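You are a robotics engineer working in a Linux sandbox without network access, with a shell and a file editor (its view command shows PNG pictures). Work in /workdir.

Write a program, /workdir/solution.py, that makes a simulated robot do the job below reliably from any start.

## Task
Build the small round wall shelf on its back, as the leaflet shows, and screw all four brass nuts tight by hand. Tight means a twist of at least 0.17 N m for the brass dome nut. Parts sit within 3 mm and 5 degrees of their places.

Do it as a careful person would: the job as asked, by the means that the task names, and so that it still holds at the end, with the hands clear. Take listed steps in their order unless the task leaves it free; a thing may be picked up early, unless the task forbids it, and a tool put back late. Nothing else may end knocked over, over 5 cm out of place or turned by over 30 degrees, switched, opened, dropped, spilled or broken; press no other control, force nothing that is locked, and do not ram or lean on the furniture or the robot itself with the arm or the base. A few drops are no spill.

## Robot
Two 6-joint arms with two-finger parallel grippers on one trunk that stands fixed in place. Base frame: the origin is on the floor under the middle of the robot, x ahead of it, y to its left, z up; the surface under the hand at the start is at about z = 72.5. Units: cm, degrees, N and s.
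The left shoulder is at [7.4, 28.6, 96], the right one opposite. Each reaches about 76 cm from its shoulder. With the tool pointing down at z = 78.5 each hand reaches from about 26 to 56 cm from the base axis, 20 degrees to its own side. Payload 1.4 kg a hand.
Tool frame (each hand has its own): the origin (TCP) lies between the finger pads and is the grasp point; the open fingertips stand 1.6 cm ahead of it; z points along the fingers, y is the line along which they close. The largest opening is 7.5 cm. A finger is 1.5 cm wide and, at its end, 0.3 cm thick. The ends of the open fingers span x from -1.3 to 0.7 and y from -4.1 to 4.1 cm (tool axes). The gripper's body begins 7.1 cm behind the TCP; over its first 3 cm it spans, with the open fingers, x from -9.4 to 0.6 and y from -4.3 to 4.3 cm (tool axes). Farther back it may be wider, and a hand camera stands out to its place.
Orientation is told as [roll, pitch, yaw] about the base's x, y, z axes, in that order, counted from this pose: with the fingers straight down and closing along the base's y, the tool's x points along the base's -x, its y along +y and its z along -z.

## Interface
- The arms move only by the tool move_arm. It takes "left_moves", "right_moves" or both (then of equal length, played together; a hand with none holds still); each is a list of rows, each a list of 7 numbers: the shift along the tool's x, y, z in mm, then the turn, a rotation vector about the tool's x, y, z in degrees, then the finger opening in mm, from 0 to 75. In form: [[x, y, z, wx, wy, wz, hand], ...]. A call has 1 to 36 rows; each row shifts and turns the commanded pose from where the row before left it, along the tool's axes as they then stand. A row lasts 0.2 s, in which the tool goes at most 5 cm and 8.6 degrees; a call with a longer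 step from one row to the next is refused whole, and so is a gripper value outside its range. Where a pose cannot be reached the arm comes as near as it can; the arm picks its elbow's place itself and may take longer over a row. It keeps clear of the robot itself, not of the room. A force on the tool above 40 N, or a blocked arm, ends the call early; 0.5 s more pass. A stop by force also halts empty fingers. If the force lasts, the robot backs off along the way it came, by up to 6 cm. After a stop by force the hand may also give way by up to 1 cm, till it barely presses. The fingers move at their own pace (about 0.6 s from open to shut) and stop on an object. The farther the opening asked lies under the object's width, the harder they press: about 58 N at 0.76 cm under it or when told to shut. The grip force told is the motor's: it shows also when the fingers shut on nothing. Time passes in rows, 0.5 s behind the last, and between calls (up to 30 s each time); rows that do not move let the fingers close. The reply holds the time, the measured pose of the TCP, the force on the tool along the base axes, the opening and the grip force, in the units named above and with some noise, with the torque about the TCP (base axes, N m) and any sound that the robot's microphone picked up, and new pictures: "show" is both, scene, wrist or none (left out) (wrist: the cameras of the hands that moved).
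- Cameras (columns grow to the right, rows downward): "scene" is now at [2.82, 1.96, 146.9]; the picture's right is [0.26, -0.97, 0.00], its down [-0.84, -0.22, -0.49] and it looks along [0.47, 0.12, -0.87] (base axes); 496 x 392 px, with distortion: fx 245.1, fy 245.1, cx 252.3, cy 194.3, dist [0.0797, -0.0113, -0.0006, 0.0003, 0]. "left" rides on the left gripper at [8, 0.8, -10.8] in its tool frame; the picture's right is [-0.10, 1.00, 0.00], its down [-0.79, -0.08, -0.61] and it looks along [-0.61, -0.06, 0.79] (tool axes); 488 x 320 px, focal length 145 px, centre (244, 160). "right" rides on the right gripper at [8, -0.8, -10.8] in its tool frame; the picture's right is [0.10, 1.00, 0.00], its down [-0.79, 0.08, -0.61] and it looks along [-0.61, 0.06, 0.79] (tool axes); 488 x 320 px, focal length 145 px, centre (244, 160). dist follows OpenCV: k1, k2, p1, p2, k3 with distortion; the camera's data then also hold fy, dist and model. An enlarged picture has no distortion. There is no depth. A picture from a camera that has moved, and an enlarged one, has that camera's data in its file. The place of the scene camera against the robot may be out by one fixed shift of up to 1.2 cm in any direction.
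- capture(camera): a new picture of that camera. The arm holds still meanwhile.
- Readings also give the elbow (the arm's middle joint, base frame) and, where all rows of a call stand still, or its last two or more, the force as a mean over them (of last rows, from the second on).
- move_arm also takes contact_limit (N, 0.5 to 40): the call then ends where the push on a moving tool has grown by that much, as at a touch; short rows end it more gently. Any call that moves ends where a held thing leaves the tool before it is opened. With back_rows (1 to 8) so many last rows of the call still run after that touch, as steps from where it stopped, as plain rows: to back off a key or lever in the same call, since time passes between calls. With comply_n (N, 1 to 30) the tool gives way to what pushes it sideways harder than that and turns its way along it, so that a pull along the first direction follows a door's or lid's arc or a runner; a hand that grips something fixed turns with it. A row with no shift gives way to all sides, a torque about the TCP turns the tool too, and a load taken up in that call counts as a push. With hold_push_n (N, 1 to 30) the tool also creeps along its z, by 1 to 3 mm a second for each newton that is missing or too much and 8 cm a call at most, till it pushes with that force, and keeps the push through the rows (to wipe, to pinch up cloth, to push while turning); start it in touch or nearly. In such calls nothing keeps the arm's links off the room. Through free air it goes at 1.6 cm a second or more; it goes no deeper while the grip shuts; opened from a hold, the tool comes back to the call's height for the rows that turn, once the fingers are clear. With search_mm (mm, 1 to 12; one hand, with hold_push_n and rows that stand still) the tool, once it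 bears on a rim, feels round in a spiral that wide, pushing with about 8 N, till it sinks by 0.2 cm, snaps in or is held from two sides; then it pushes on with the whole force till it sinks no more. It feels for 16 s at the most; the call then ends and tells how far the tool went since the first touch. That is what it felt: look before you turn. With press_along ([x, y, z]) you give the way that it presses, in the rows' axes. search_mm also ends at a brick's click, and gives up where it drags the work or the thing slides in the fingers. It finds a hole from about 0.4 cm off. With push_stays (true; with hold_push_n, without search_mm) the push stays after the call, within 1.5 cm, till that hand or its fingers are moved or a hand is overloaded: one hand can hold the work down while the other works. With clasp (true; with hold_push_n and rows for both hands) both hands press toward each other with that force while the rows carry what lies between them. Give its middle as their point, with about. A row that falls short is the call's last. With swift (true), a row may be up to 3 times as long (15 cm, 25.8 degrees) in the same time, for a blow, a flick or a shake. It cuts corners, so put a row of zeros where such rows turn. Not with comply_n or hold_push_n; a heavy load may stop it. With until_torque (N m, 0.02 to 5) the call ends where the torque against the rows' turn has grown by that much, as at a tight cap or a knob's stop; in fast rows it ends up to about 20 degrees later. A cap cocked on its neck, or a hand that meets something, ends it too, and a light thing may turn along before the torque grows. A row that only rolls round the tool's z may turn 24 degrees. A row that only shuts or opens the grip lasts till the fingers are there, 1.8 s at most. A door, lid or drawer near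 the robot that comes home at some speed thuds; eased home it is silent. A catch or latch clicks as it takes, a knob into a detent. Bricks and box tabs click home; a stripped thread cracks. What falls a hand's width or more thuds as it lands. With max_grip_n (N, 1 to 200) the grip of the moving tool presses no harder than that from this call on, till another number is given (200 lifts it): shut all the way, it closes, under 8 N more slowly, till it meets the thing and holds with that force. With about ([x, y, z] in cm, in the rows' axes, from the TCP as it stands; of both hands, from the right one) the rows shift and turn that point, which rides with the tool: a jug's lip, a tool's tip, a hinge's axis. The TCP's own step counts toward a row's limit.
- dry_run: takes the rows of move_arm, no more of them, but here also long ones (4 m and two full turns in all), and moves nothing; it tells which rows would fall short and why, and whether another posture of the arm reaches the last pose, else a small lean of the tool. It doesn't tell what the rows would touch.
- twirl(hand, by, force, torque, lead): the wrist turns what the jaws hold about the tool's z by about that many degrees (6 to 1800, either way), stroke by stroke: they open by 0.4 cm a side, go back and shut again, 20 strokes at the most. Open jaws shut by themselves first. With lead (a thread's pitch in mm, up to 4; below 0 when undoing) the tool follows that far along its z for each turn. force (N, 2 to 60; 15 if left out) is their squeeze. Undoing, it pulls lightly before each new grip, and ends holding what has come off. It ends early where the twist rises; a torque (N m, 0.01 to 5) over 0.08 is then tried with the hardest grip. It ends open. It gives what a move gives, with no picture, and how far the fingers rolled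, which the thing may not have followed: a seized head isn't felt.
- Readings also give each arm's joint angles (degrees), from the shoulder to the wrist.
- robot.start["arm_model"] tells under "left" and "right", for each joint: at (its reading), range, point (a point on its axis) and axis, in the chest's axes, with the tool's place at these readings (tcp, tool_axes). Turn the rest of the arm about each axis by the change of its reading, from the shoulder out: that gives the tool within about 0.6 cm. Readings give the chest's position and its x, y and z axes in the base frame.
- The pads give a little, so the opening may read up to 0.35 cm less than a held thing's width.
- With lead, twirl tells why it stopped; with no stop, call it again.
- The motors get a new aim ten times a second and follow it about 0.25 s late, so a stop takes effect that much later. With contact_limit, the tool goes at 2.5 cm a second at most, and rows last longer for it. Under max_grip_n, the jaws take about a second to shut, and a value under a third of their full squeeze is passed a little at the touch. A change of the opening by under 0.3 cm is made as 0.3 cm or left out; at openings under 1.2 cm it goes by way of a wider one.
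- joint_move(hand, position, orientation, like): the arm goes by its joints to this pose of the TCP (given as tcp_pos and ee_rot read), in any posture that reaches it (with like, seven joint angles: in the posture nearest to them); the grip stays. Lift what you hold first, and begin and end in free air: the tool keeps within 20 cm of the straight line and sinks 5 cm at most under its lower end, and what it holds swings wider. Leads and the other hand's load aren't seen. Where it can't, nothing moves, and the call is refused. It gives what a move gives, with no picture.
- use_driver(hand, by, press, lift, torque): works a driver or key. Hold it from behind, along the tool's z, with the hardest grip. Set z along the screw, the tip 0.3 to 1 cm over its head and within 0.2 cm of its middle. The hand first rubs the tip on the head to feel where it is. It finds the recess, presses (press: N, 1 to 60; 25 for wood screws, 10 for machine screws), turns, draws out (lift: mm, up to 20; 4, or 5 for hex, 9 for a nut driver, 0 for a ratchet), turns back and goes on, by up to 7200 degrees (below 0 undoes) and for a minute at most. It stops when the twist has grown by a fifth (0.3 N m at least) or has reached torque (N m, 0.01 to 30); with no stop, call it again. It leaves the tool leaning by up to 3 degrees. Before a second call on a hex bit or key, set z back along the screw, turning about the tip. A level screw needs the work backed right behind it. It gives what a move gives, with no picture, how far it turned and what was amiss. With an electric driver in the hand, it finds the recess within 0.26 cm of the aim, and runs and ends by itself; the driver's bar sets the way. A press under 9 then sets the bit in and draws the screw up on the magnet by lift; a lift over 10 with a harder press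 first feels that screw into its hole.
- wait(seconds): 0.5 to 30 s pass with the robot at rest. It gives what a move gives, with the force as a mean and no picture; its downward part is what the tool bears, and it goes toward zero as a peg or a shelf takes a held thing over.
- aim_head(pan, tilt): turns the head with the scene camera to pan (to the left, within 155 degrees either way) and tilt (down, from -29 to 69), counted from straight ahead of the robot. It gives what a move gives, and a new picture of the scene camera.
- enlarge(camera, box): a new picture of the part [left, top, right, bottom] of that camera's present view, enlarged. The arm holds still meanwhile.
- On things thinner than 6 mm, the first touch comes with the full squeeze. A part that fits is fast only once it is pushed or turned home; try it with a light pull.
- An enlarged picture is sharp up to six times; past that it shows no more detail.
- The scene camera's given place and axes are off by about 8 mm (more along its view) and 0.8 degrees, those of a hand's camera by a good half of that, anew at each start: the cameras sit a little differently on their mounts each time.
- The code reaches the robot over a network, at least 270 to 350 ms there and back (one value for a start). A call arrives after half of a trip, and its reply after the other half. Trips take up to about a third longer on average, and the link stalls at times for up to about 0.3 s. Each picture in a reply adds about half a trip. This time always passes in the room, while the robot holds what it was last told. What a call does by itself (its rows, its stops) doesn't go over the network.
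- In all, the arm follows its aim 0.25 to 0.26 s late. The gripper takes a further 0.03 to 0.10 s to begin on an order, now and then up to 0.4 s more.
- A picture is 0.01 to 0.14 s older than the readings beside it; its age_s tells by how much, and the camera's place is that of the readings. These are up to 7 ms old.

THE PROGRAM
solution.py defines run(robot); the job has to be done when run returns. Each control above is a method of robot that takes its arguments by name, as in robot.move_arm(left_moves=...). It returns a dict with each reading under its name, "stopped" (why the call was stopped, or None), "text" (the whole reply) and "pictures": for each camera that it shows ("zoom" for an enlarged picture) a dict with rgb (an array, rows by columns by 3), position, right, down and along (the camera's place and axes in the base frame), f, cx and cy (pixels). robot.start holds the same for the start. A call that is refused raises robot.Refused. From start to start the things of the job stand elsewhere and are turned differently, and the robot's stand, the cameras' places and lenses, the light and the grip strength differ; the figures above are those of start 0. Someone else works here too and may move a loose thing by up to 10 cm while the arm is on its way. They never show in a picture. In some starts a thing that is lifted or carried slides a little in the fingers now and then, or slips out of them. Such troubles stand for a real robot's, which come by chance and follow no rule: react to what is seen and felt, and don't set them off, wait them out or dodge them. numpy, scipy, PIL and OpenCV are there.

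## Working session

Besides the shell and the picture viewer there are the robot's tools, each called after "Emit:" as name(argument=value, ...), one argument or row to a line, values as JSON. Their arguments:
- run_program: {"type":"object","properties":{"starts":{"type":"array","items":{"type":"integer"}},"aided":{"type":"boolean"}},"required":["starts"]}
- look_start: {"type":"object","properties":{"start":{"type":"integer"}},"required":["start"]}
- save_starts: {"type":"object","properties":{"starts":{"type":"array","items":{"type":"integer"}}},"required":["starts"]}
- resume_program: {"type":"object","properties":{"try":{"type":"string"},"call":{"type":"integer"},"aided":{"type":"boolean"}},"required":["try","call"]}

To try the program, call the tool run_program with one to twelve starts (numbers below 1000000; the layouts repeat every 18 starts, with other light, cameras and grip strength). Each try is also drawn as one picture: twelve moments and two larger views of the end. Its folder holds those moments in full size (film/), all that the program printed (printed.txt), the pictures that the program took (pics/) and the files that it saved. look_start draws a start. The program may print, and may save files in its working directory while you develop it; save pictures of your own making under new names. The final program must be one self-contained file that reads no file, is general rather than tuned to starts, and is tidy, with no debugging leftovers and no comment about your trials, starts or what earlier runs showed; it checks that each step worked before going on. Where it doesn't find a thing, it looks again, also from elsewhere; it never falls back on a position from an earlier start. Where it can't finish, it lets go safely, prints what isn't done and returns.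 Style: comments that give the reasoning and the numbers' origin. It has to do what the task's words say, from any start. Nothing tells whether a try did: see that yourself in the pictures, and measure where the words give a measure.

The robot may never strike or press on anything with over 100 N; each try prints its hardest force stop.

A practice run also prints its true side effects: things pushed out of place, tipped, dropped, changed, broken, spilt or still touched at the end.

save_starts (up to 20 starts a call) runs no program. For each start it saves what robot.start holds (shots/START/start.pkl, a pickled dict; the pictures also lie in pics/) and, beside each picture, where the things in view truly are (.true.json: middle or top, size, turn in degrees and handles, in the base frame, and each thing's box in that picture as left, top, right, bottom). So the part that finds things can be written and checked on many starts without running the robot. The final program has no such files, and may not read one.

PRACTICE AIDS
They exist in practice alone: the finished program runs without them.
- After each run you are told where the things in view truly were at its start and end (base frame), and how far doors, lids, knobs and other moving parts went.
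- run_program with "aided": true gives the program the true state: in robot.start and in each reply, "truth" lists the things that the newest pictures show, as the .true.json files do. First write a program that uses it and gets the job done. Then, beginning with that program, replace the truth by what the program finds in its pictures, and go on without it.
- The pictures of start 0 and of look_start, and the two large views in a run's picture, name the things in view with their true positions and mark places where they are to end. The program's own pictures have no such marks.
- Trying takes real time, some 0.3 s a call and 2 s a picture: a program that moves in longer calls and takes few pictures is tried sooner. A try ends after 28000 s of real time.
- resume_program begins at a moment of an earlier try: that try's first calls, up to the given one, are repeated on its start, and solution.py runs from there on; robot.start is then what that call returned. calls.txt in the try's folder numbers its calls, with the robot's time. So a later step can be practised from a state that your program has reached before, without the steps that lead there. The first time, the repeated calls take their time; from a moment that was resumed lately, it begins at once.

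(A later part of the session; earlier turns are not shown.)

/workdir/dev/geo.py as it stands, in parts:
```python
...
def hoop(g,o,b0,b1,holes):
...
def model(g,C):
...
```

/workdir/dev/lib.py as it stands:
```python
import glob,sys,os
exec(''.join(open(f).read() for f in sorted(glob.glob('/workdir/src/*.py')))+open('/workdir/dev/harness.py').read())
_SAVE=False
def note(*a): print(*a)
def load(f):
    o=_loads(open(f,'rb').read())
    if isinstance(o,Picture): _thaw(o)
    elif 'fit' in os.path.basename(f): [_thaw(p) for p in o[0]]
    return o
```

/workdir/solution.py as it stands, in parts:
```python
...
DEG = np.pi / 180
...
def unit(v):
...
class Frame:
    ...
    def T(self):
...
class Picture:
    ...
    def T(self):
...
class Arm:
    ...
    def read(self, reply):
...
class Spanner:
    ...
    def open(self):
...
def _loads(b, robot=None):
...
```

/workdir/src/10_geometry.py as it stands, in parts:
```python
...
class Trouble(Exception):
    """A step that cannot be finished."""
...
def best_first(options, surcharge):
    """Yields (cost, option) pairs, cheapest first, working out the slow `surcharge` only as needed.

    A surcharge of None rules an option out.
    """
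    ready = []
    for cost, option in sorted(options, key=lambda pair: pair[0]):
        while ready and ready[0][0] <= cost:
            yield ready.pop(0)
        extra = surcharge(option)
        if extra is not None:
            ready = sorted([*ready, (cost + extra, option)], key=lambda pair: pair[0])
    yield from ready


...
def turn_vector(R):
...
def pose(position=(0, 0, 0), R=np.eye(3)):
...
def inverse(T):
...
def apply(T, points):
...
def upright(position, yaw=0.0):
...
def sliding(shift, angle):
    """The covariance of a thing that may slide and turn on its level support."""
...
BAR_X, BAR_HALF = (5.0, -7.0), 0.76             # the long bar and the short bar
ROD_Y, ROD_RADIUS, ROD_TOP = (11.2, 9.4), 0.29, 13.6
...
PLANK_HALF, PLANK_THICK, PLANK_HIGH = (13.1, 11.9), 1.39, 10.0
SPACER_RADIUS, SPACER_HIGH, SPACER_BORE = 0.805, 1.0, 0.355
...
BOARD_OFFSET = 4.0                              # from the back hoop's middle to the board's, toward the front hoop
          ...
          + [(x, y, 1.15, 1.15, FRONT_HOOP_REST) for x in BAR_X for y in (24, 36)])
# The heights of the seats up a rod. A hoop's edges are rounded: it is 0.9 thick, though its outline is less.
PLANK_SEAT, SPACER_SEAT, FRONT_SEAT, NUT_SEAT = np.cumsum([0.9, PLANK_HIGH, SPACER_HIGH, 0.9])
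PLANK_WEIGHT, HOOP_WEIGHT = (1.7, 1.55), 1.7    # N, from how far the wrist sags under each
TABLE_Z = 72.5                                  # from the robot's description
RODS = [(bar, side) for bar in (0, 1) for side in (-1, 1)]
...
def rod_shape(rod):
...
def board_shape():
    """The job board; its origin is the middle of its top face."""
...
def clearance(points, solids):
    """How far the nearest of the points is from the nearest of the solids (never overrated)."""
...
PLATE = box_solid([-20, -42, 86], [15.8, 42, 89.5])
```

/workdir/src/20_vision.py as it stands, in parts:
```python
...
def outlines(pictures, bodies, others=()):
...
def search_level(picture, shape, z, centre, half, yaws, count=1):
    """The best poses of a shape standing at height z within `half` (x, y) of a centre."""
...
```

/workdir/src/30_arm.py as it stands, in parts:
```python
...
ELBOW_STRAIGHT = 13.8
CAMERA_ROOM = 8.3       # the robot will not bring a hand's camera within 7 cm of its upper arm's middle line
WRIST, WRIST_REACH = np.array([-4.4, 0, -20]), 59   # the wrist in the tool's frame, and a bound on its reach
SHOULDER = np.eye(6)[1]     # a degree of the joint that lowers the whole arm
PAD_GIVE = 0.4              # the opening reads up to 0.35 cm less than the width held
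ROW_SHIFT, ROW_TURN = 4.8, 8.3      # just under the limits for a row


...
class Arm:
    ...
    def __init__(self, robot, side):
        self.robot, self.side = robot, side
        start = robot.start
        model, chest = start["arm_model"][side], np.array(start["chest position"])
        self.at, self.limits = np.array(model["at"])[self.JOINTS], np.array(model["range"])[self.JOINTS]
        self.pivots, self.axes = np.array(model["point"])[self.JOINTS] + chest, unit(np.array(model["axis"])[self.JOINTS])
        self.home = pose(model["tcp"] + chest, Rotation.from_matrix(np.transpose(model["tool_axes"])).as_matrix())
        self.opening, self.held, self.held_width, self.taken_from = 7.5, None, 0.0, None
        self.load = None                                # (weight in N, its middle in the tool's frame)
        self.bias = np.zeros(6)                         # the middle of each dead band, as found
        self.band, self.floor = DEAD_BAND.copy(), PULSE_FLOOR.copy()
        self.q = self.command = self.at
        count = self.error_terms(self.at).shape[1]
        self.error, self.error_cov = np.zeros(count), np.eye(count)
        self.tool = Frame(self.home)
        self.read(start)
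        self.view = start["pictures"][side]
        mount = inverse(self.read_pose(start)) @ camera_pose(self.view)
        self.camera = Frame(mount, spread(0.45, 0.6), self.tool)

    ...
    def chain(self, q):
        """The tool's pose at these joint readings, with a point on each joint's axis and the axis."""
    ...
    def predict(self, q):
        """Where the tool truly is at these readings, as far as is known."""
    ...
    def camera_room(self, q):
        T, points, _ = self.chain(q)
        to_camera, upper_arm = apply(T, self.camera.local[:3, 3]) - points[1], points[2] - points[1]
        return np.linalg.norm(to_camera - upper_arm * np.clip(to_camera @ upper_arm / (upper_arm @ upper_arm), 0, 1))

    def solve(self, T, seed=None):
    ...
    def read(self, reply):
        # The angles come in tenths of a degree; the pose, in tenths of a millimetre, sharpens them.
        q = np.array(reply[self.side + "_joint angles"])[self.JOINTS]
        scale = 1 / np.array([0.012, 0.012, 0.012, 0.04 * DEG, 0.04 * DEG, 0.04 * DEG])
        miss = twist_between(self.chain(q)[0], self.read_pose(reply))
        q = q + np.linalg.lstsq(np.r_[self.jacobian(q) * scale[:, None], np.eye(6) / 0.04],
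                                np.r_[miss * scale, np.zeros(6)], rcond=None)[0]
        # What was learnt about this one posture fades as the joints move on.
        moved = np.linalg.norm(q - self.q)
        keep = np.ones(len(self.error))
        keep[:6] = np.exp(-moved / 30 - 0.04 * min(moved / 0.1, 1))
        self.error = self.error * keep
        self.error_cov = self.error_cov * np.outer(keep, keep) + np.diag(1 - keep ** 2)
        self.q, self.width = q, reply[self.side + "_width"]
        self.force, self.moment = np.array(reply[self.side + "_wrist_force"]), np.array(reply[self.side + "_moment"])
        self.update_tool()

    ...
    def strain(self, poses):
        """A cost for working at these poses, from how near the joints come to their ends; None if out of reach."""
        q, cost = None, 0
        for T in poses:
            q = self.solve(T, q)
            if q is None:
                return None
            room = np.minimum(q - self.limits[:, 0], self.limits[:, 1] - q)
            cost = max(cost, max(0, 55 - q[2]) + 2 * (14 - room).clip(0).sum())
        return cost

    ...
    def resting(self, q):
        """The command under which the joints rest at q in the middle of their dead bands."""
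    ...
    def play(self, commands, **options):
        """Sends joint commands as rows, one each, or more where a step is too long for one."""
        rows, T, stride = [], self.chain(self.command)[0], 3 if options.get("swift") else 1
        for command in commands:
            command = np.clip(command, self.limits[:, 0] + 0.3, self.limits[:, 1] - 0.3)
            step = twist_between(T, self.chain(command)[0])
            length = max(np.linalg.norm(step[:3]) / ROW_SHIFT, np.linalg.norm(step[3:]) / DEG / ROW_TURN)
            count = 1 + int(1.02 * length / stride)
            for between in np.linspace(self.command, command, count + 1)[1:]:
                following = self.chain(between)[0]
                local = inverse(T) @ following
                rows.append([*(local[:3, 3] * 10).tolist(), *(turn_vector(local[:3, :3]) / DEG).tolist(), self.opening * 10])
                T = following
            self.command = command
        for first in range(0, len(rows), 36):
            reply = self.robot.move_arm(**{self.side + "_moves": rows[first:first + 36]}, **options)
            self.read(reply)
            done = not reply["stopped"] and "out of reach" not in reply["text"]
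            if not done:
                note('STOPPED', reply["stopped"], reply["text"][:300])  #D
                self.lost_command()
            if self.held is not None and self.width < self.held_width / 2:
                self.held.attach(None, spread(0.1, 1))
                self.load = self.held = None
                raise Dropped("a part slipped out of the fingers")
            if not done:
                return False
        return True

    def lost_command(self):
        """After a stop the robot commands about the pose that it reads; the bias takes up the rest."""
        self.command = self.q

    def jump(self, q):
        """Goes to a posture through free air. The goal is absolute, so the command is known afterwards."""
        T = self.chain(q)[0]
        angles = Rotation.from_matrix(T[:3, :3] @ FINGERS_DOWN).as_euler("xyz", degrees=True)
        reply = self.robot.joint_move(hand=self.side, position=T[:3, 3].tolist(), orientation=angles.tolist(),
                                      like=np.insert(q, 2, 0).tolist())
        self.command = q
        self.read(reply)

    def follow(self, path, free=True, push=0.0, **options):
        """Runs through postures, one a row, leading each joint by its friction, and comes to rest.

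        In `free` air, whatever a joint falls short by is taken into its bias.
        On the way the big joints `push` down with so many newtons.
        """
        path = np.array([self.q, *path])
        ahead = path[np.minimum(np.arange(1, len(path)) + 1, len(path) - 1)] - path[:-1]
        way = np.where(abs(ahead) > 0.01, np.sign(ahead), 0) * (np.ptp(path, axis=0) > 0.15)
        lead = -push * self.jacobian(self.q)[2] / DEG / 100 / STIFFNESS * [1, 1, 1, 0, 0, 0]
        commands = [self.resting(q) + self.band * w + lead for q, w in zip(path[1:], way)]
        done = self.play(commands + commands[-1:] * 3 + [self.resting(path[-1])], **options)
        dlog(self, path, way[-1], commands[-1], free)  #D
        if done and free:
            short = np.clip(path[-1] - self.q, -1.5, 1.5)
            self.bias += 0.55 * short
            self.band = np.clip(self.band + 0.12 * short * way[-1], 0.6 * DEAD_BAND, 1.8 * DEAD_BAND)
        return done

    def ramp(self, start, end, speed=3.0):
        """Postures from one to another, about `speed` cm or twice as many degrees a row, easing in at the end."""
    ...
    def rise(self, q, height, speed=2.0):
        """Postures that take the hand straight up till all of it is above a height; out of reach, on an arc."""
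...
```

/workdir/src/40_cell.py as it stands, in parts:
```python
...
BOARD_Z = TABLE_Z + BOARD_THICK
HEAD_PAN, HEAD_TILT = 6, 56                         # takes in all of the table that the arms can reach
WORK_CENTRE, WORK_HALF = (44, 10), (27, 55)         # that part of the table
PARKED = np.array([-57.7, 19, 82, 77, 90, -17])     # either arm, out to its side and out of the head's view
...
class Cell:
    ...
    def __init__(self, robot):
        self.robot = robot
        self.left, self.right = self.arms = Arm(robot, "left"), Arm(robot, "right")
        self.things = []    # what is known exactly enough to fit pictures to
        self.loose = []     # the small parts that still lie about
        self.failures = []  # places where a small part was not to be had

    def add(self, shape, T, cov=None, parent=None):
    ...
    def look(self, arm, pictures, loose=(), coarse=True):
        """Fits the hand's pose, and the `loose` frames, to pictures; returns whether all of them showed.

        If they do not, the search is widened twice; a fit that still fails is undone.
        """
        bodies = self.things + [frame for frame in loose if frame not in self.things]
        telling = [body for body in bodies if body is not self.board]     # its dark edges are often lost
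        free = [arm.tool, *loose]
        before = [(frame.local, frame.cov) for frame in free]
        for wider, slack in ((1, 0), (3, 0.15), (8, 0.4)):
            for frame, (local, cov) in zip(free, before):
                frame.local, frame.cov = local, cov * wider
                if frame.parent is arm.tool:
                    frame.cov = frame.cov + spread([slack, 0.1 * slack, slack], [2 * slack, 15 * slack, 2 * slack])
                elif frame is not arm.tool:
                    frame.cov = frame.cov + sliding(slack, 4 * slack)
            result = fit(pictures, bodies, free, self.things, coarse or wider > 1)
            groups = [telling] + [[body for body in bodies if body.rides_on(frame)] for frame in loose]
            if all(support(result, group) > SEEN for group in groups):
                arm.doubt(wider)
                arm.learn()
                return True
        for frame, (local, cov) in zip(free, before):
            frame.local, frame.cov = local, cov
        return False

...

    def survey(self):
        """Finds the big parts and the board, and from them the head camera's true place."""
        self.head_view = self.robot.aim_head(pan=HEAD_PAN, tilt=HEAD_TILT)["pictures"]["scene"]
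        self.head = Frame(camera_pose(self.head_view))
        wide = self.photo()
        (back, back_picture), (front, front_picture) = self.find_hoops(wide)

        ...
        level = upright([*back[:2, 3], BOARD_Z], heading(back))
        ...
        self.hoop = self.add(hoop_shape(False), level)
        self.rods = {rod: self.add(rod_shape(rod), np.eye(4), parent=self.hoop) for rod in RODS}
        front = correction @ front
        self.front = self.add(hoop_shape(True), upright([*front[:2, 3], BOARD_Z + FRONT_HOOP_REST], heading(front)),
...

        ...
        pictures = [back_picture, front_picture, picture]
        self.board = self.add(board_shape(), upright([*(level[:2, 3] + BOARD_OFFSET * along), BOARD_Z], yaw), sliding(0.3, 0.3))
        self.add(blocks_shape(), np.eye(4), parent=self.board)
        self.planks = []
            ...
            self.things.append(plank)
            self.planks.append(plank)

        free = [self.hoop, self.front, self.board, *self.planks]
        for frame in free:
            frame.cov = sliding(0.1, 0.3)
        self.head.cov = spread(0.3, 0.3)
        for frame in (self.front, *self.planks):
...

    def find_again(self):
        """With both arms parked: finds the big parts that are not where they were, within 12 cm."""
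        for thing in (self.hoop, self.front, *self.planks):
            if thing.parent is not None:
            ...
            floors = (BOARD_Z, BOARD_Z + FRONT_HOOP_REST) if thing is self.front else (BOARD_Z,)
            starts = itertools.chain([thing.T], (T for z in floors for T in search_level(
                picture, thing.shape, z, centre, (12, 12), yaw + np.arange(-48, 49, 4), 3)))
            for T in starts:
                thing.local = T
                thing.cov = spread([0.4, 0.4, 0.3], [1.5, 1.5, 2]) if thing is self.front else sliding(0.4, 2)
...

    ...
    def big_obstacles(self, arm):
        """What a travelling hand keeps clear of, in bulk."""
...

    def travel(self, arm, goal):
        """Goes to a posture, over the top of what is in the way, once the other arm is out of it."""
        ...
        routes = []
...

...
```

```bash
cd /workdir && grep -h -e DIP -e SLIDE -e CHECKP -e ' pre ' -e 'direct' runs/026_start34/notes.txt | sed -n '/far right spacer/,/near left spacer/p' | cut -c1-130 | grep -v 'push [24]' | head -50; grep -h -e DIP -e SLIDE -e CHECKP -e 'direct' runs/026_start24/notes.txt | sed -n '/short plank/,/far right spacer/p' | cut -c1-130 | grep -v 'push [24]' | head -40
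```

```text
[189 286s 353] CHECKPOINT the far right spacer
[192 295s 363] direct right yaw 20 lean 20 cost 0
[216 331s 404] pre [-0.    0.02 -0.09 -1.06  1.24 -0.5 ] bias [-0.28 -0.17  0.03 -0.14 -0.15 -0.3 ]
[219 335s 411] DIP to 0.9 push 0 [-0.11] rel [ 0.02  0.02  1.18 -1.28  0.5 ] lack [-0.04  1.4  -0.03  0.05  0.01 -0.01]
[240 360s 456] pre [ 0.    0.03 -0.06  0.34 -0.25  0.05] bias [-0.28 -0.17  0.03 -0.26 -0.02 -0.22]
[243 364s 464] DIP to 0.9 push 0 [-0.09] rel [ 0.02 -0.   -0.22  0.24 -0.07] lack [ 0.05  1.38 -0.06  0.08  0.09 -0.02]
[270 396s 515] pre [-0.02  0.01 -0.11  0.87 -1.09  0.04] bias [-0.28 -0.17  0.55  0.1  -0.07 -0.18]
[273 399s 524] DIP to 0.9 push 0 [-0.09] rel [ 0.04  0.03 -0.79  1.04 -0.03] lack [-0.07  1.34  0.02  0.    0.04  0.07]
[293 422s 570] pre [-0.02  0.   -0.14  1.13 -1.21  0.12] bias [-0.28 -0.17  0.45  0.32  0.   -0.29]
[296 426s 579] DIP to 0.9 push 0 [-0.08] rel [ 0.02 -0.01 -1.06  1.24 -0.15] lack [ 0.06  1.42 -0.07  0.02  0.09 -0.01]
[314 447s 620] pre [ 0.01  0.04 -0.04  0.65 -1.1  -0.23] bias [-0.28 -0.17  0.07  0.02  0.03 -0.16]
[317 451s 627] DIP to 0.9 push 0 [-0.] rel [-0.02 -0.05 -0.7   1.15  0.2 ] lack [-0.01  1.26  0.01 -0.05 -0.02  0.  ]
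[324 458s 645] SLIDE to 2.1 push 0 [2.35] rel [-0.01 -0.08 -0.33  0.81  0.02] lack [ 0.2  -0.48  0.33 -0.53  0.48  0.02]
[328 463s 657] SLIDE to 3.0 push 0 [2.67] rel [ 0.   -0.07 -0.08  0.61  0.03] lack [ 0.25  0.13  0.78 -1.3   0.51  0.06]
[333 468s 666] CHECKPOINT the near right spacer
[338 491s 684] direct left yaw -35 lean 35 cost 17
[370 539s 730] pre [ 0.02 -0.01 -0.1   0.23  1.32 -0.15] bias [ 0.19 -0.55  0.15  0.16 -0.08 -0.08]
[373 542s 737] DIP to 0.9 push 0 [0.74] rel [-0.07  0.   -0.07 -0.34  0.16] lack [ 0.01  0.1  -0.02  0.46 -0.02  0.01]
[377 546s 745] SLIDE to 1.6 push 0 [1.62] rel [-0.12  0.01  0.05 -0.29 -0.21] lack [-0.11  0.28 -0.53  0.64 -0.08  0.1 ]
[381 550s 752] SLIDE to 2.5 push 0 [2.64] rel [-0.14 -0.    0.05  0.48 -0.09] lack [-0.05 -0.13  0.08 -0.37 -0.03  0.  ]
[385 554s 756] CHECKPOINT the far left spacer
[388 564s 765] direct left yaw -86 lean 20 cost 31
[417 610s 814] pre [ 0.01 -0.   -0.12 -0.16 -0.26 -0.19] bias [-0.1  -0.61 -0.44 -0.03 -0.02 -0.07]
[420 614s 823] DIP to 0.9 push 0 [-0.09] rel [ 0.06 -0.01  0.33  0.99  0.25] lack [ 0.05  1.52  0.93 -0.89  0.01  0.04]
[440 638s 866] pre [-0.01  0.   -0.09  0.08 -0.    0.07] bias [-0.09 -0.58 -0.47 -0.07 -0.02  0.24]
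[443 642s 874] DIP to 0.9 push 0 [-0.08] rel [ 0.08 -0.02  0.12  0.56 -0.05] lack [-0.05  1.67  0.78 -0.68 -0.09 -0.09]
[458 661s 910] pre [0.03 0.01 0.03 0.27 0.28 0.15] bias [ 0.02 -0.55 -0.36  0.07  0.19  0.03]
[461 665s 918] DIP to 0.9 push 0 [-0.07] rel [ 0.03 -0.03 -0.    0.44 -0.13] lack [-0.12  1.55  0.84 -0.78 -0.09 -0.03]
[484 693s 968] pre [ 0.04  0.   -0.13  0.07 -0.47  0.29] bias [ 0.02 -0.55 -0.3   0.5   0.01  0.09]
[487 696s 977] DIP to 0.9 push 0 [-0.08] rel [ 0.03 -0.02  0.16  1.12 -0.27] lack [-0.06  1.55  0.83 -0.73 -0.07  0.  ]
[500 712s 1009] pre [ 0.04  0.    0.    0.13 -0.38  0.32] bias [ 0.02 -0.55 -0.32  0.55  0.2   0.22]
[503 716s 1015] DIP to 0.9 push 0 [0.7] rel [-0.27  0.06  0.36  2.15 -0.25] lack [ 0.05  0.39  0.08  0.1  -0.05  0.  ]
[507 720s 1023] SLIDE to 1.6 push 0 [1.2] rel [-0.11  0.04  0.01  0.05  0.41] lack [ 0.11  0.81  0.44 -1.26  0.02 -0.19]
[511 724s 1031] SLIDE to 2.1 push 0 [2.11] rel [-0.11  0.03  0.15  0.5   0.32] lack [-0.2  -0.13  0.2  -0.48 -0.16 -0.34]
[515 728s 1043] SLIDE to 3.0 push 0 [2.62] rel [-0.09  0.02  0.16  0.67  0.28] lack [-0.07  0.22  1.06 -1.87 -0.1  -0.3 ]
[520 733s 1054] CHECKPOINT the near left spacer
[152 261s 366] CHECKPOINT the short plank
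[155 271s 374] direct right yaw 51 lean 45 cost 43
[193 329s 478] DIP to 0.9 push 0 [-0.07] rel [ 0.14  0.09 -0.11 -0.28 -0.47] lack [-0.05  0.97  0.03  0.09 -0.04 -0.03]
[203 340s 512] SLIDE to 2.2 push 0 [1.58] rel [ 0.76  0.5   0.68 -1.92 -0.18] lack [-0.16 -0.17  0.43  1.89 -0.39 -0.01]
[207 345s 527] SLIDE to 2.5 push 0 [1.68] rel [ 0.75  0.53  0.84 -2.02 -0.09] lack [-0.11 -0.04  0.48  1.73 -0.41 -0.06]
[219 358s 567] SLIDE to 2.8 push 0 [1.85] rel [ 0.71  0.53  1.07 -1.98  0.2 ] lack [-0.1   0.12  0.53  1.58  0.03  0.09]
[227 367s 590] SLIDE to 3.0 push 0 [2.3] rel [ 0.7   0.54  1.08 -1.8   0.12] lack [-0.11 -0.07  0.61  1.5   0.07 -0.03]
[244 399s 638] direct right yaw 6 lean 35 cost 8
[270 438s 683] DIP to 0.9 push 0 [0.73] rel [-0.1  -0.04  0.11 -0.11 -0.25] lack [-0.01  0.2   0.01  0.   -0.06  0.02]
[274 442s 691] SLIDE to 1.6 push 0 [0.72] rel [ 0.01 -0.03  0.11 -0.42 -0.16] lack [ 0.01  0.75  0.48 -0.73 -0.07  0.  ]
[299 472s 768] DIP to 1.6 push 0 [0.72] rel [ 0.02  0.04 -0.4   0.6   0.03] lack [-0.05  0.88  0.04  0.24  0.06  0.02]
[322 500s 835] DIP to 1.7 push 0 [0.74] rel [ 0.02  0.08 -0.48  0.79  0.28] lack [-0.    0.89  0.04  0.2  -0.05 -0.  ]
[340 522s 889] DIP to 1.6 push 0 [0.72] rel [ 0.03  0.02 -0.6   0.62 -0.19] lack [-0.06  0.92 -0.    0.2  -0.02 -0.03]
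[357 543s 946] DIP to 1.6 push 0 [0.75] rel [ 0.08  0.1  -0.33  0.17 -0.33] lack [-0.01  0.85  0.    0.49 -0.1  -0.01]
[373 562s 994] DIP to 1.7 push 0 [0.74] rel [ 0.05  0.07 -0.08  0.28  0.03] lack [ 0.02  0.9   0.02  0.23 -0.   -0.04]
[391 584s 1047] DIP to 1.7 push 0 [0.74] rel [ 0.06  0.05 -0.    0.15 -0.07] lack [ 0.03  0.87  0.06  0.28  0.08 -0.03]
[412 610s 1115] DIP to 1.6 push 0 [0.72] rel [ 0.01  0.06  0.71 -0.69 -0.02] lack [-0.03  0.84  0.06  0.16 -0.01 -0.01]
[436 654s 1175] direct right yaw 6 lean 35 cost 10
[470 706s 1232] DIP to 0.9 push 0 [0.7] rel [-0.11 -0.04  0.53 -0.56 -0.62] lack [-0.03  0.23  0.04 -0.07 -0.02  0.01]
[474 710s 1241] SLIDE to 1.6 push 0 [0.71] rel [ 0.01  0.03  0.14 -0.12 -0.15] lack [-0.01  0.47  1.   -1.21 -0.02 -0.15]
[499 740s 1310] DIP to 1.6 push 0 [0.73] rel [ 0.05  0.04 -0.27  0.49 -0.28] lack [-0.02  0.81  0.08  0.17 -0.03  0.03]
[517 762s 1367] DIP to 1.6 push 0 [0.73] rel [ 0.03  0.04 -0.8   1.09 -0.27] lack [-0.05  0.51  0.83 -0.57 -0.02  0.01]
[533 781s 1414] DIP to 1.6 push 0 [0.72] rel [ 0.04  0.03 -0.45  0.5  -0.03] lack [-0.    0.87  0.05  0.12 -0.04 -0.01]
[551 803s 1465] DIP to 1.6 push 0 [0.74] rel [ 0.04  0.02 -0.78  1.03  0.27] lack [ 0.05  0.61  0.58 -0.34  0.09 -0.02]
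[569 825s 1515] DIP to 1.6 push 0 [0.73] rel [ 0.03  0.04 -0.68  0.88  0.66] lack [-0.1   0.79  0.1   0.08 -0.05  0.  ]
[592 852s 1577] DIP to 1.6 push 0 [0.75] rel [ 0.05  0.09 -0.3   0.78  0.42] lack [0.03 0.79 0.05 0.32 0.02 0.01]
[608 871s 1624] DIP to 1.7 push 0 [0.75] rel [ 0.08  0.05 -0.23  0.2  -0.09] lack [-0.04  0.82  0.21 -0.    0.02  0.02]
[633 916s 1687] direct right yaw 5 lean 40 cost 12
[663 964s 1728] DIP to 0.9 push 0 [0.8] rel [-0.13 -0.02  0.12  0.4   0.8 ] lack [-0.02  0.11  0.03 -0.05 -0.04 -0.02]
[667 968s 1735] SLIDE to 1.7 push 0 [1.69] rel [-0.09 -0.11  0.09  0.34  0.08] lack [ 0.09  0.13  0.   -0.32  0.28 -0.05]
[671 972s 1743] SLIDE to 2.6 push 0 [2.48] rel [-0.04 -0.07  0.25  0.02  0.1 ] lack [ 0.12  0.24 -0.31  0.05  0.36  0.01]
[675 977s 1752] SLIDE to 3.0 push 0 [2.65] rel [-0.02 -0.06  0.2   0.1   0.09] lack [ 0.2   0.42  0.21 -0.54  0.31  0.05]
[679 980s 1757] CHECKPOINT the far right spacer
```

```bash
cd /workdir && cat > dev/bias.py <<'E'
exec(open('/workdir/dev/lib.py').read())
import re
rows=[]
for d in sorted(glob.glob('/workdir/runs/%s_start*'%sys.argv[1])):
    last=None
    for l in open(d+'/notes.txt'):
        m=re.search(r' (fit\d+_\d+) ',l)
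        if m: last=m[1]
        m=re.search(r'(DIP|SLIDE) to (\S+) push (\S+) \[(.*?)\] rel \[(.*?)\]',l)
        if m and len(m[4].split())==1:
            dep=float(m[4]); rel=np.array([float(x) for x in m[5].split()])
            if abs(rel[:2]).max()>.35: continue
            pictures,bodies,free,others,coarse=_loads(open(d+'/'+last+'.pkl','rb').read())
            tool,part=free[:2]
            if part.kind!='spacer': continue
            fwd=unit((part.T[:3,3]-pictures[0].T[:3,3])[:2]); side=np.array([-fwd[1],fwd[0]])
            hd=unit((part.T[:3,3]-pictures[1].T[:3,3])[:2])
            lean=np.arccos(-tool.T[2,2])/DEG
            rows.append((int(d.split('start')[1]),dep,lean,rel[0],rel[1],rel[:2]@fwd,rel[:2]@side,rel[:2]@hd,rel[:2]@[-hd[1],hd[0]],m[1]=='DIP', tool.T[1,3]>free[2].T[1,3]))
r=np.array(rows,float)
for name,sel in (('tip',r[:,1]<0.1),('dip in',(r[:,1]>.3)&(r[:,1]<1)&(r[:,9]>0)),('shoulder',(r[:,1]>.6)&(r[:,1]<.85)&(r[:,9]==0)),('deep',(r[:,1]>1)&(r[:,1]<2.4)),('seat',r[:,1]>2.4)):
    print(name,sel.sum(),'mean',r[sel,3:9].mean(0).round(3),'sd',r[sel,3:9].std(0).round(3))
for lo,hi in((0,22),(22,32),(32,50)):
  for s in (0,1):
    sel=(r[:,1]>1)&(r[:,2]>=lo)&(r[:,2]<hi)&(r[:,10]==s)
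    if sel.any(): print(lo,hi,s,sel.sum(),r[sel,3:9].mean(0).round(3),r[sel,3:9].std(0).round(3))
E
python3 dev/bias.py 026; awk '/^#284 /,/^#285 /' runs/026_start33/calls.log | tail -22 | cut -c1-260;  awk '/^#1054 /,/^#1055 /' runs/026_start32/calls.log | cut -c1-260 | tail -22; grep -l dry_run runs/*/printed.txt runs/*/solution.py | head -3
```

```text
tip 34 mean [ 0.08 -0.01  0.09 -0.01  0.07 -0.03] sd [0.08 0.07 0.09 0.03 0.06 0.09]
dip in 84 mean [-0.02  0.02 -0.02  0.01 -0.01  0.03] sd [0.09 0.06 0.1  0.03 0.07 0.08]
shoulder 37 mean [0.05 0.03 0.05 0.02 0.05 0.03] sd [0.05 0.04 0.05 0.04 0.04 0.05]
deep 59 mean [-0.01  0.   -0.03  0.   -0.01  0.01] sd [0.06 0.06 0.07 0.04 0.06 0.06]
seat 48 mean [0.01 0.02 0.   0.01 0.02 0.02] sd [0.07 0.05 0.07 0.05 0.06 0.05]
0 22 0 48 [ 0.01 -0.01 -0.01 -0.01  0.01 -0.01] [0.06 0.06 0.07 0.04 0.05 0.06]
0 22 1 30 [-0.01  0.03 -0.03  0.03  0.    0.04] [0.06 0.05 0.05 0.06 0.06 0.04]
22 32 0 7 [0.04 0.03 0.05 0.01 0.04 0.04] [0.06 0.03 0.06 0.04 0.05 0.04]
22 32 1 13 [ 0.01  0.04 -0.01  0.04  0.03  0.04] [0.09 0.03 0.08 0.06 0.09 0.04]
32 50 0 3 [-0.05 -0.08 -0.09 -0.04 -0.05 -0.08] [0.03 0.02 0.04 0.   0.03 0.02]
32 50 1 6 [-0.07  0.04 -0.08  0.03 -0.04  0.07] [0.06 0.03 0.05 0.04 0.06 0.02]
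left_tcp_pos: [22.53, 58.31, 97.96]
left_ee_rot: [0.4, -2.0, 40.3]
left_wrist_force: [-0.5, -0.7, -1.0]
left_moment: [0.02, 0.0, 0.02]
left_width: 2.76
left_gripper_force: 0.0
left_joint angles: [-57.5, 19.7, 0.0, 81.1, 77.1, 89.8, -17.2]
left_elbow: [11.91, 39.21, 120.9]
right_tcp_pos: [22.14, -20.74, 86.74]
right_ee_rot: [1.2, -12.2, 9.3]
right_wrist_force: [-1.7, -2.3, 0.7]
right_moment: [-0.1, 0.05, -0.09]
right_width: 1.46
right_gripper_force: 60.0
right_joint angles: [28.0, -16.2, 0.0, 143.8, 40.5, 92.8, 18.3]
right_elbow: [1.3, -32.49, 121.4]
right hand out of reach, approached as far as the arm can: row 22 (row 22: the arm would meet the robot's body; short by 0.3 cm and 4.0 degrees)
right joints allow a turn about the tool's z of: [110.0, 0.0]
chest position: [0.02, 0.01, 95.99]
chest axes: [[1.0, 0.0, 0.0], [0.0, 1.0, 0.0], [0.0, 0.0, 1.0]]
head pan, tilt: [6.0, 56.1]
#285 move_arm {'right_moves': 25}
left_tcp_pos: [31.68, -20.23, 92.46]
left_ee_rot: [-2.1, -26.7, -63.1]
left_wrist_force: [-3.4, 6.9, 0.7]
left_moment: [-0.04, -0.04, -0.04]
left_width: 2.26
left_gripper_force: 59.9
left_joint angles: [62.2, 64.1, 0.0, 20.3, 68.9, 87.5, -0.8]
left_elbow: [18.02, 7.19, 107.5]
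left hand out of reach, approached as far as the arm can: row 8 (row 8: the arm can't take that pose from this posture; short by 0.5 cm and 0.0 degrees)
right_tcp_pos: [23.2, -58.24, 97.71]
right_ee_rot: [-0.8, -1.8, -40.4]
right_wrist_force: [0.0, 0.0, 0.6]
right_moment: [0.02, 0.02, -0.02]
right_width: 3.58
right_gripper_force: 0.0
right_joint angles: [-56.4, 20.4, 0.0, 80.7, 76.8, 90.3, -16.0]
right_elbow: [12.2, -39.28, 120.68]
left joints allow a turn about the tool's z of: [20.0, -20.0]
chest position: [0.0, -0.0, 96.0]
chest axes: [[1.0, 0.0, 0.0], [0.0, 1.0, 0.0], [0.0, 0.0, 1.0]]
head pan, tilt: [6.0, 55.9]
#1055 move_arm {'left_moves': 15}
```

```bash
cd /workdir && rm -rf /tmp/src_bak_026 && cp -r src /tmp/src_bak_026 && python3 - <<'E'
import re
def sub(f, a, b, n=1):
    s=open(f).read(); assert s.count(a)>=1, (f,a); assert n==0 or s.count(a)==n, (f,a,s.count(a)); open(f,'w').write(s.replace(a,b))
g='src/10_geometry.py'
sub(g,'''    A surcharge of None rules an option out.
''','''    An infinite surcharge rules an option out.
''')
sub(g,'''        if extra is not None:
''','''        if extra < np.inf:
''')
sub(g,'''# The heights of the seats up a rod. A hoop's edges are rounded: it is 0.9 thick, though its outline is less.
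PLANK_SEAT, SPACER_SEAT, FRONT_SEAT, NUT_SEAT = np.cumsum([0.9, PLANK_HIGH, SPACER_HIGH, 0.9])
''','''# Edges are rounded, so parts touch up to 1 mm outside their outlines. These are the heights, as
# pictures give them, at which a part rests on its seat and at which it meets a rod's tip.
PLANK_SEAT, SPACER_SEAT, FRONT_SEAT, NUT_SEAT = np.cumsum([0.97, PLANK_HIGH, SPACER_HIGH, 0.85])
ROD_TIP = ROD_TOP + 0.1
''')
a='src/30_arm.py'
sub(a,'''CAMERA_ROOM = 8.3       # the robot will not bring a hand's camera within 7 cm of its upper arm's middle line
WRIST, WRIST_REACH = np.array([-4.4, 0, -20]), 59   # the wrist in the tool's frame, and a bound on its reach
SHOULDER = np.eye(6)[1]     # a degree of the joint that lowers the whole arm
PAD_GIVE = 0.4              # the opening reads up to 0.35 cm less than the width held
ROW_SHIFT, ROW_TURN = 4.8, 8.3      # just under the limits for a row
''','''CAMERA_ROOM = 8.3       # the robot will not bring a hand's camera within 7 cm of its own arm's middle line
WRIST, WRIST_REACH = np.array([-4.4, 0, -20]), 59   # the wrist in the tool's frame, and a bound on its reach
SHOULDER, ELBOW = np.eye(6)[1:3]    # a degree of the joint that lowers the whole arm, and of the one that folds it
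PAD_GIVE = 0.4                      # the opening reads up to 0.35 cm less than the width held
ROW_SHIFT, ROW_TURN = 4.8, 8.3      # just under the limits for a row
# A seven-pointed star for the wrist: 3 degrees push about 1 N sideways, too little to shift the work.
WIGGLE = [3 * np.array([0, 0, 0, np.cos(a), np.sin(a), np.sin(3 * a) / 2]) for a in np.arange(7) * 6 * np.pi / 7]
''')
sub(a,'''        self.pivots, self.axes = np.array(model["point"])[self.JOINTS] + chest, unit(np.array(model["axis"])[self.JOINTS])
''','''        self.pivots = np.array(model["point"])[self.JOINTS] + chest
        self.axes = unit(np.array(model["axis"])[self.JOINTS])
''')
sub(a,'''        self.q = self.command = self.at
''','''        self.q = self.command = self.at
        self.adrift = True                              # whether `command` may differ from the robot's
''')
sub(a,'''        T, points, _ = self.chain(q)
        to_camera, upper_arm = apply(T, self.camera.local[:3, 3]) - points[1], points[2] - points[1]
        return np.linalg.norm(to_camera - upper_arm * np.clip(to_camera @ upper_arm / (upper_arm @ upper_arm), 0, 1))
''','''        """How far the hand's camera is from the upper arm and from the post under the shoulder."""
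        T, points, _ = self.chain(q)
        to_camera = apply(T, self.camera.local[:3, 3]) - points[1]
        return min(np.linalg.norm(to_camera - link * np.clip(to_camera @ link / (link @ link), 0, 1))
                   for link in (points[2] - points[1], -7 * Z))

    def unfolded(self, q, room):
        """A posture with the elbow opened as far as it takes to give the camera so much room."""
        while q[2] > 90 and self.camera_room(q) < room:
            q = q - ELBOW
        return q
''')
sub(a,'''        self.force, self.moment = np.array(reply[self.side + "_wrist_force"]), np.array(reply[self.side + "_moment"])
''','''        self.moment = np.array(reply[self.side + "_moment"])
''')
sub(a,'''        """A cost for working at these poses, from how near the joints come to their ends; None if out of reach."""
''','''        """A cost for working at these poses, from how near the joints come to their ends."""
''')
sub(a,'''            if q is None:
                return None
            room = np.minimum(q - self.limits[:, 0], self.limits[:, 1] - q)
            cost = max(cost, max(0, 55 - q[2]) + 2 * (14 - room).clip(0).sum())
''','''            if q is None:
                return np.inf
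            room = np.minimum(q - self.limits[:, 0], self.limits[:, 1] - q)
            cost = max(cost, max(0, 55 - q[2], q[2] - 140) + 2 * (14 - room).clip(0).sum())
''')
sub(a,'''                local = inverse(T) @ following
                rows.append([*(local[:3, 3] * 10).tolist(), *(turn_vector(local[:3, :3]) / DEG).tolist(), self.opening * 10])
''','''                local = inverse(T) @ following
                rows.append(np.r_[local[:3, 3] * 10, turn_vector(local[:3, :3]) / DEG, self.opening * 10].tolist())
''')
sub(a,'''                note('STOPPED', reply["stopped"], reply["text"][:300])  #D
                self.lost_command()
''','''                note('STOPPED', reply["stopped"], [l for l in reply["text"].splitlines() if 'reach' in l], self.q)  #D
                # The robot now commands about the pose that it reads.
                self.command, self.adrift = self.q, True
''')
sub(a,'''    def lost_command(self):
        """After a stop the robot commands about the pose that it reads; the bias takes up the rest."""
        self.command = self.q

''','')
sub(a,'''        self.command = q
        self.read(reply)

    def follow(self, path, free=True, push=0.0, **options):
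''','''        self.command, self.bias, self.adrift = q, np.zeros(6), False
        self.read(reply)

    def follow(self, path, free=True, push=0.0, wiggle=False, **options):
''')
sub(a,'''        On the way the big joints `push` down with so many newtons.
''','''        On the way the big joints `push` down with so many newtons, and go on so during a `wiggle`.
''')
sub(a,'''        done = self.play(commands + commands[-1:] * 3 + [self.resting(path[-1])], **options)
''','''        if wiggle:
            commands += [commands[-1] + point for point in WIGGLE for _ in range(2)] + commands[-1:]
        done = self.play(commands + commands[-1:] * 3 + [self.resting(path[-1])], **options)
''')
sub(a,'''        """Sends joint commands as rows, one each, or more where a step is too long for one."""
''','''        """Sends joint commands as rows, one each or more for a long step; returns whether all of them ran."""
''')

c='src/40_cell.py'
sub(c,'''                elif frame is not arm.tool:
''','''                elif frame.parent is None and frame is not arm.tool:
''')
sub(c,'''            self.planks.append(plank)

''','''            self.planks.append(plank)
        # Where each big part belongs on the back hoop.
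        self.seats = {plank: pose([x, 0, PLANK_SEAT]) for plank, x in zip(self.planks, BAR_X)}
        self.seats[self.front] = pose(FRONT_SEAT * Z)

''')
sub(c,'''        self.head_view = self.robot.aim_head(pan=HEAD_PAN, tilt=HEAD_TILT)["pictures"]["scene"]
''','''        self.things = []
        self.head_view = self.robot.aim_head(pan=pan, tilt=HEAD_TILT)["pictures"]["scene"]
''')
sub(c,'''    def survey(self):
''','''    def survey(self, pan):
''')
sub(c,'''HEAD_PAN, HEAD_TILT = 6, 56                         # takes in all of the table that the arms can reach
''','''HEAD_PANS, HEAD_TILT = (6, 14, -2), 56              # each takes in all of the table that the arms can reach
''')
sub(c,'''        self.board = self.add(board_shape(), upright([*(level[:2, 3] + BOARD_OFFSET * along), BOARD_Z], yaw), sliding(0.3, 0.3))
''','''        self.board = self.add(board_shape(), upright([*(level[:2, 3] + BOARD_OFFSET * along), BOARD_Z], yaw))
''')
sub(c,'''        self.rods = {rod: self.add(rod_shape(rod), np.eye(4), parent=self.hoop) for rod in RODS}
''','''        for rod in RODS:
            self.add(rod_shape(rod), np.eye(4), parent=self.hoop)
''')
sub(c,'''        """With both arms parked: finds the big parts that are not where they were, within 12 cm."""
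''','''        """With both arms parked: finds each big part where it was, on its seat, or within 12 cm."""
''')
sub(c,'''            starts = itertools.chain([thing.T], (T for z in floors for T in search_level(
                picture, thing.shape, z, centre, (12, 12), yaw + np.arange(-48, 49, 4), 3)))
            for T in starts:
''','''            likely = [thing.T] + ([] if thing is self.hoop else [self.hoop.T @ self.seats[thing]])
            for T in itertools.chain(likely, (T for z in floors for T in search_level(
                    picture, thing.shape, z, centre, (12, 12), yaw + np.arange(-48, 49, 4), 3))):
''')
s=open(c).read()
s=s[:s.index('    def travel(self, arm, goal):')]+'''    def route(self, arm, goal, camera_room):
        """Postures up, across and down to a goal, on the lowest way that leaves 2 cm of room."""
        solids, points = self.big_obstacles(arm), arm.points(max(arm.opening, arm.width))
        routes = []
        for height in (0, *(BOARD_Z + np.array([6, 12.5, 17, 20, 24]))):
            up, down = arm.rise(arm.q, height), arm.rise(goal, height)[::-1]
            across, checked = ([arm.unfolded(q, camera_room) for q in arm.ramp(up[-1], down[0], speed)]
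                               for speed in (4.0, 2.0))
            room = min(clearance(apply(arm.predict(q), points), solids) for q in checked)
            routes.append((room, up[1:] + across + down))
            if room > 2:
                break
        note('travel', arm.side, goal, 'room %.1f' % max(r[0] for r in routes))  #D
        return max(routes, key=lambda route: route[0])[1]

    def travel(self, arm, goal):
        """Goes to a posture, over the top of what is in the way, once the other arm is out of it."""
        if goal is None:
            raise Trouble(f"a place is out of the {arm.side} arm's reach")
        for other in self.arms:
            if goal is not PARKED and (other is not arm or (arm.adrift and arm.held is None)):
                self.park(other)
        # Where the robot stops short of its own body, a wider way is tried from there.
        if not any(arm.follow(self.route(arm, goal, CAMERA_ROOM + more)) for more in (0, 2, 4)):
            raise Trouble(f"the {arm.side} arm was stopped on its way")

    def park(self, arm):
        if abs(arm.q - PARKED).max() > 5:
            self.travel(arm, PARKED)
        if arm.adrift:
            arm.jump(PARKED)
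'''
open(c,'w').write(s)
E
cat dev/t_plan.py; python3 - <<'E'
exec(open('/workdir/dev/lib.py').read())
j,_=load('/workdir/runs/026_start33/ck%s.pkl'%sorted(x[2:6] for x in os.listdir('/workdir/runs/026_start33') if x.startswith('ck'))[-1])
a=j.right
for q in ([28.0,-16.2,143.8,40.5,92.8,18.3],[37.81,4.04,156.19,-1.71,78.57,-25.38],[-0.3,4.21,154.43,13.87,114.99,71.21]):
    q=np.array(q);T=a.chain(q)[0];print(T[:3,3],apply(T,a.camera.local[:3,3]),a.camera_room(q),clearance(apply(T,a.points(2)),[PLATE]),a.chain(q)[1][:2])
E
awk '/^#372 /,/^#373 /' runs/026_start33/calls.log | grep -e right_tcp -e right_joint -e reach
```

```text
exec(open('/workdir/dev/lib.py').read())
import time
j,_=load('runs/018_start0/ck0235.pkl')
j.things=[t for t in j.things if t.parent is not j.board]; j.add(blocks_shape(),np.eye(4),parent=j.board)
j.loose=[]
H0,B0,F0=j.hoop.local,j.board.local,j.front.local
P=[(p.local,p.parent) for p in j.planks]
for c in ((45.5,9),(50.5,4),(40.5,4),(35.5,9),(50.5,9),(35.5,-1),(45.5,-1),(35.5,14)):
    d=np.r_[c,0]-np.r_[H0[:2,3],0]
    j.hoop.local,j.board.local,j.front.local=shifted(H0,d),shifted(B0,d),shifted(F0,d)
    print(c); t=time.time()
    try: j.plan_hoop_grip(j.left)
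    except Trouble as e: print(e)
    for k,p in enumerate(j.planks): p.parent=None; p.local=upright([c[0],c[1]-(27.5,21)[k],73.4],-90)
    for k in (0,1):
        try: j.plan_plank_grip(j.right,k)
        except Trouble as e: print(e)
        j.planks[k].local,j.planks[k].parent=P[k]
[ 22.16 -20.77  86.73] [ 11.74 -23.84  95.81] 6.546695619851207 4.0526805216521655 [[  6.02 -29.99  91.9 ]
 [  7.78 -29.05  95.99]]
[ 23.23 -14.81  77.44] [ 19.15 -26.62  84.09] 12.734388485591454 0.9031522634346008 [[  6.02 -29.99  91.9 ]
 [  7.6  -28.76  95.99]]
[ 26.2  -33.34  77.48] [ 21.57 -21.53  83.75] 16.816223109188495 3.389195069630672 [[  6.02 -29.99  91.9 ]
 [  8.02 -30.    95.99]]
right_tcp_pos: [23.37, -33.21, 87.61]
right_joint angles: [-4.9, -12.1, 0.0, 139.1, 47.5, 94.6, -4.9]
right hand out of reach, approached as far as the arm can: row 13 (row 13: the arm would meet the robot's body; short by 0.1 cm and 3.0 degrees)
```

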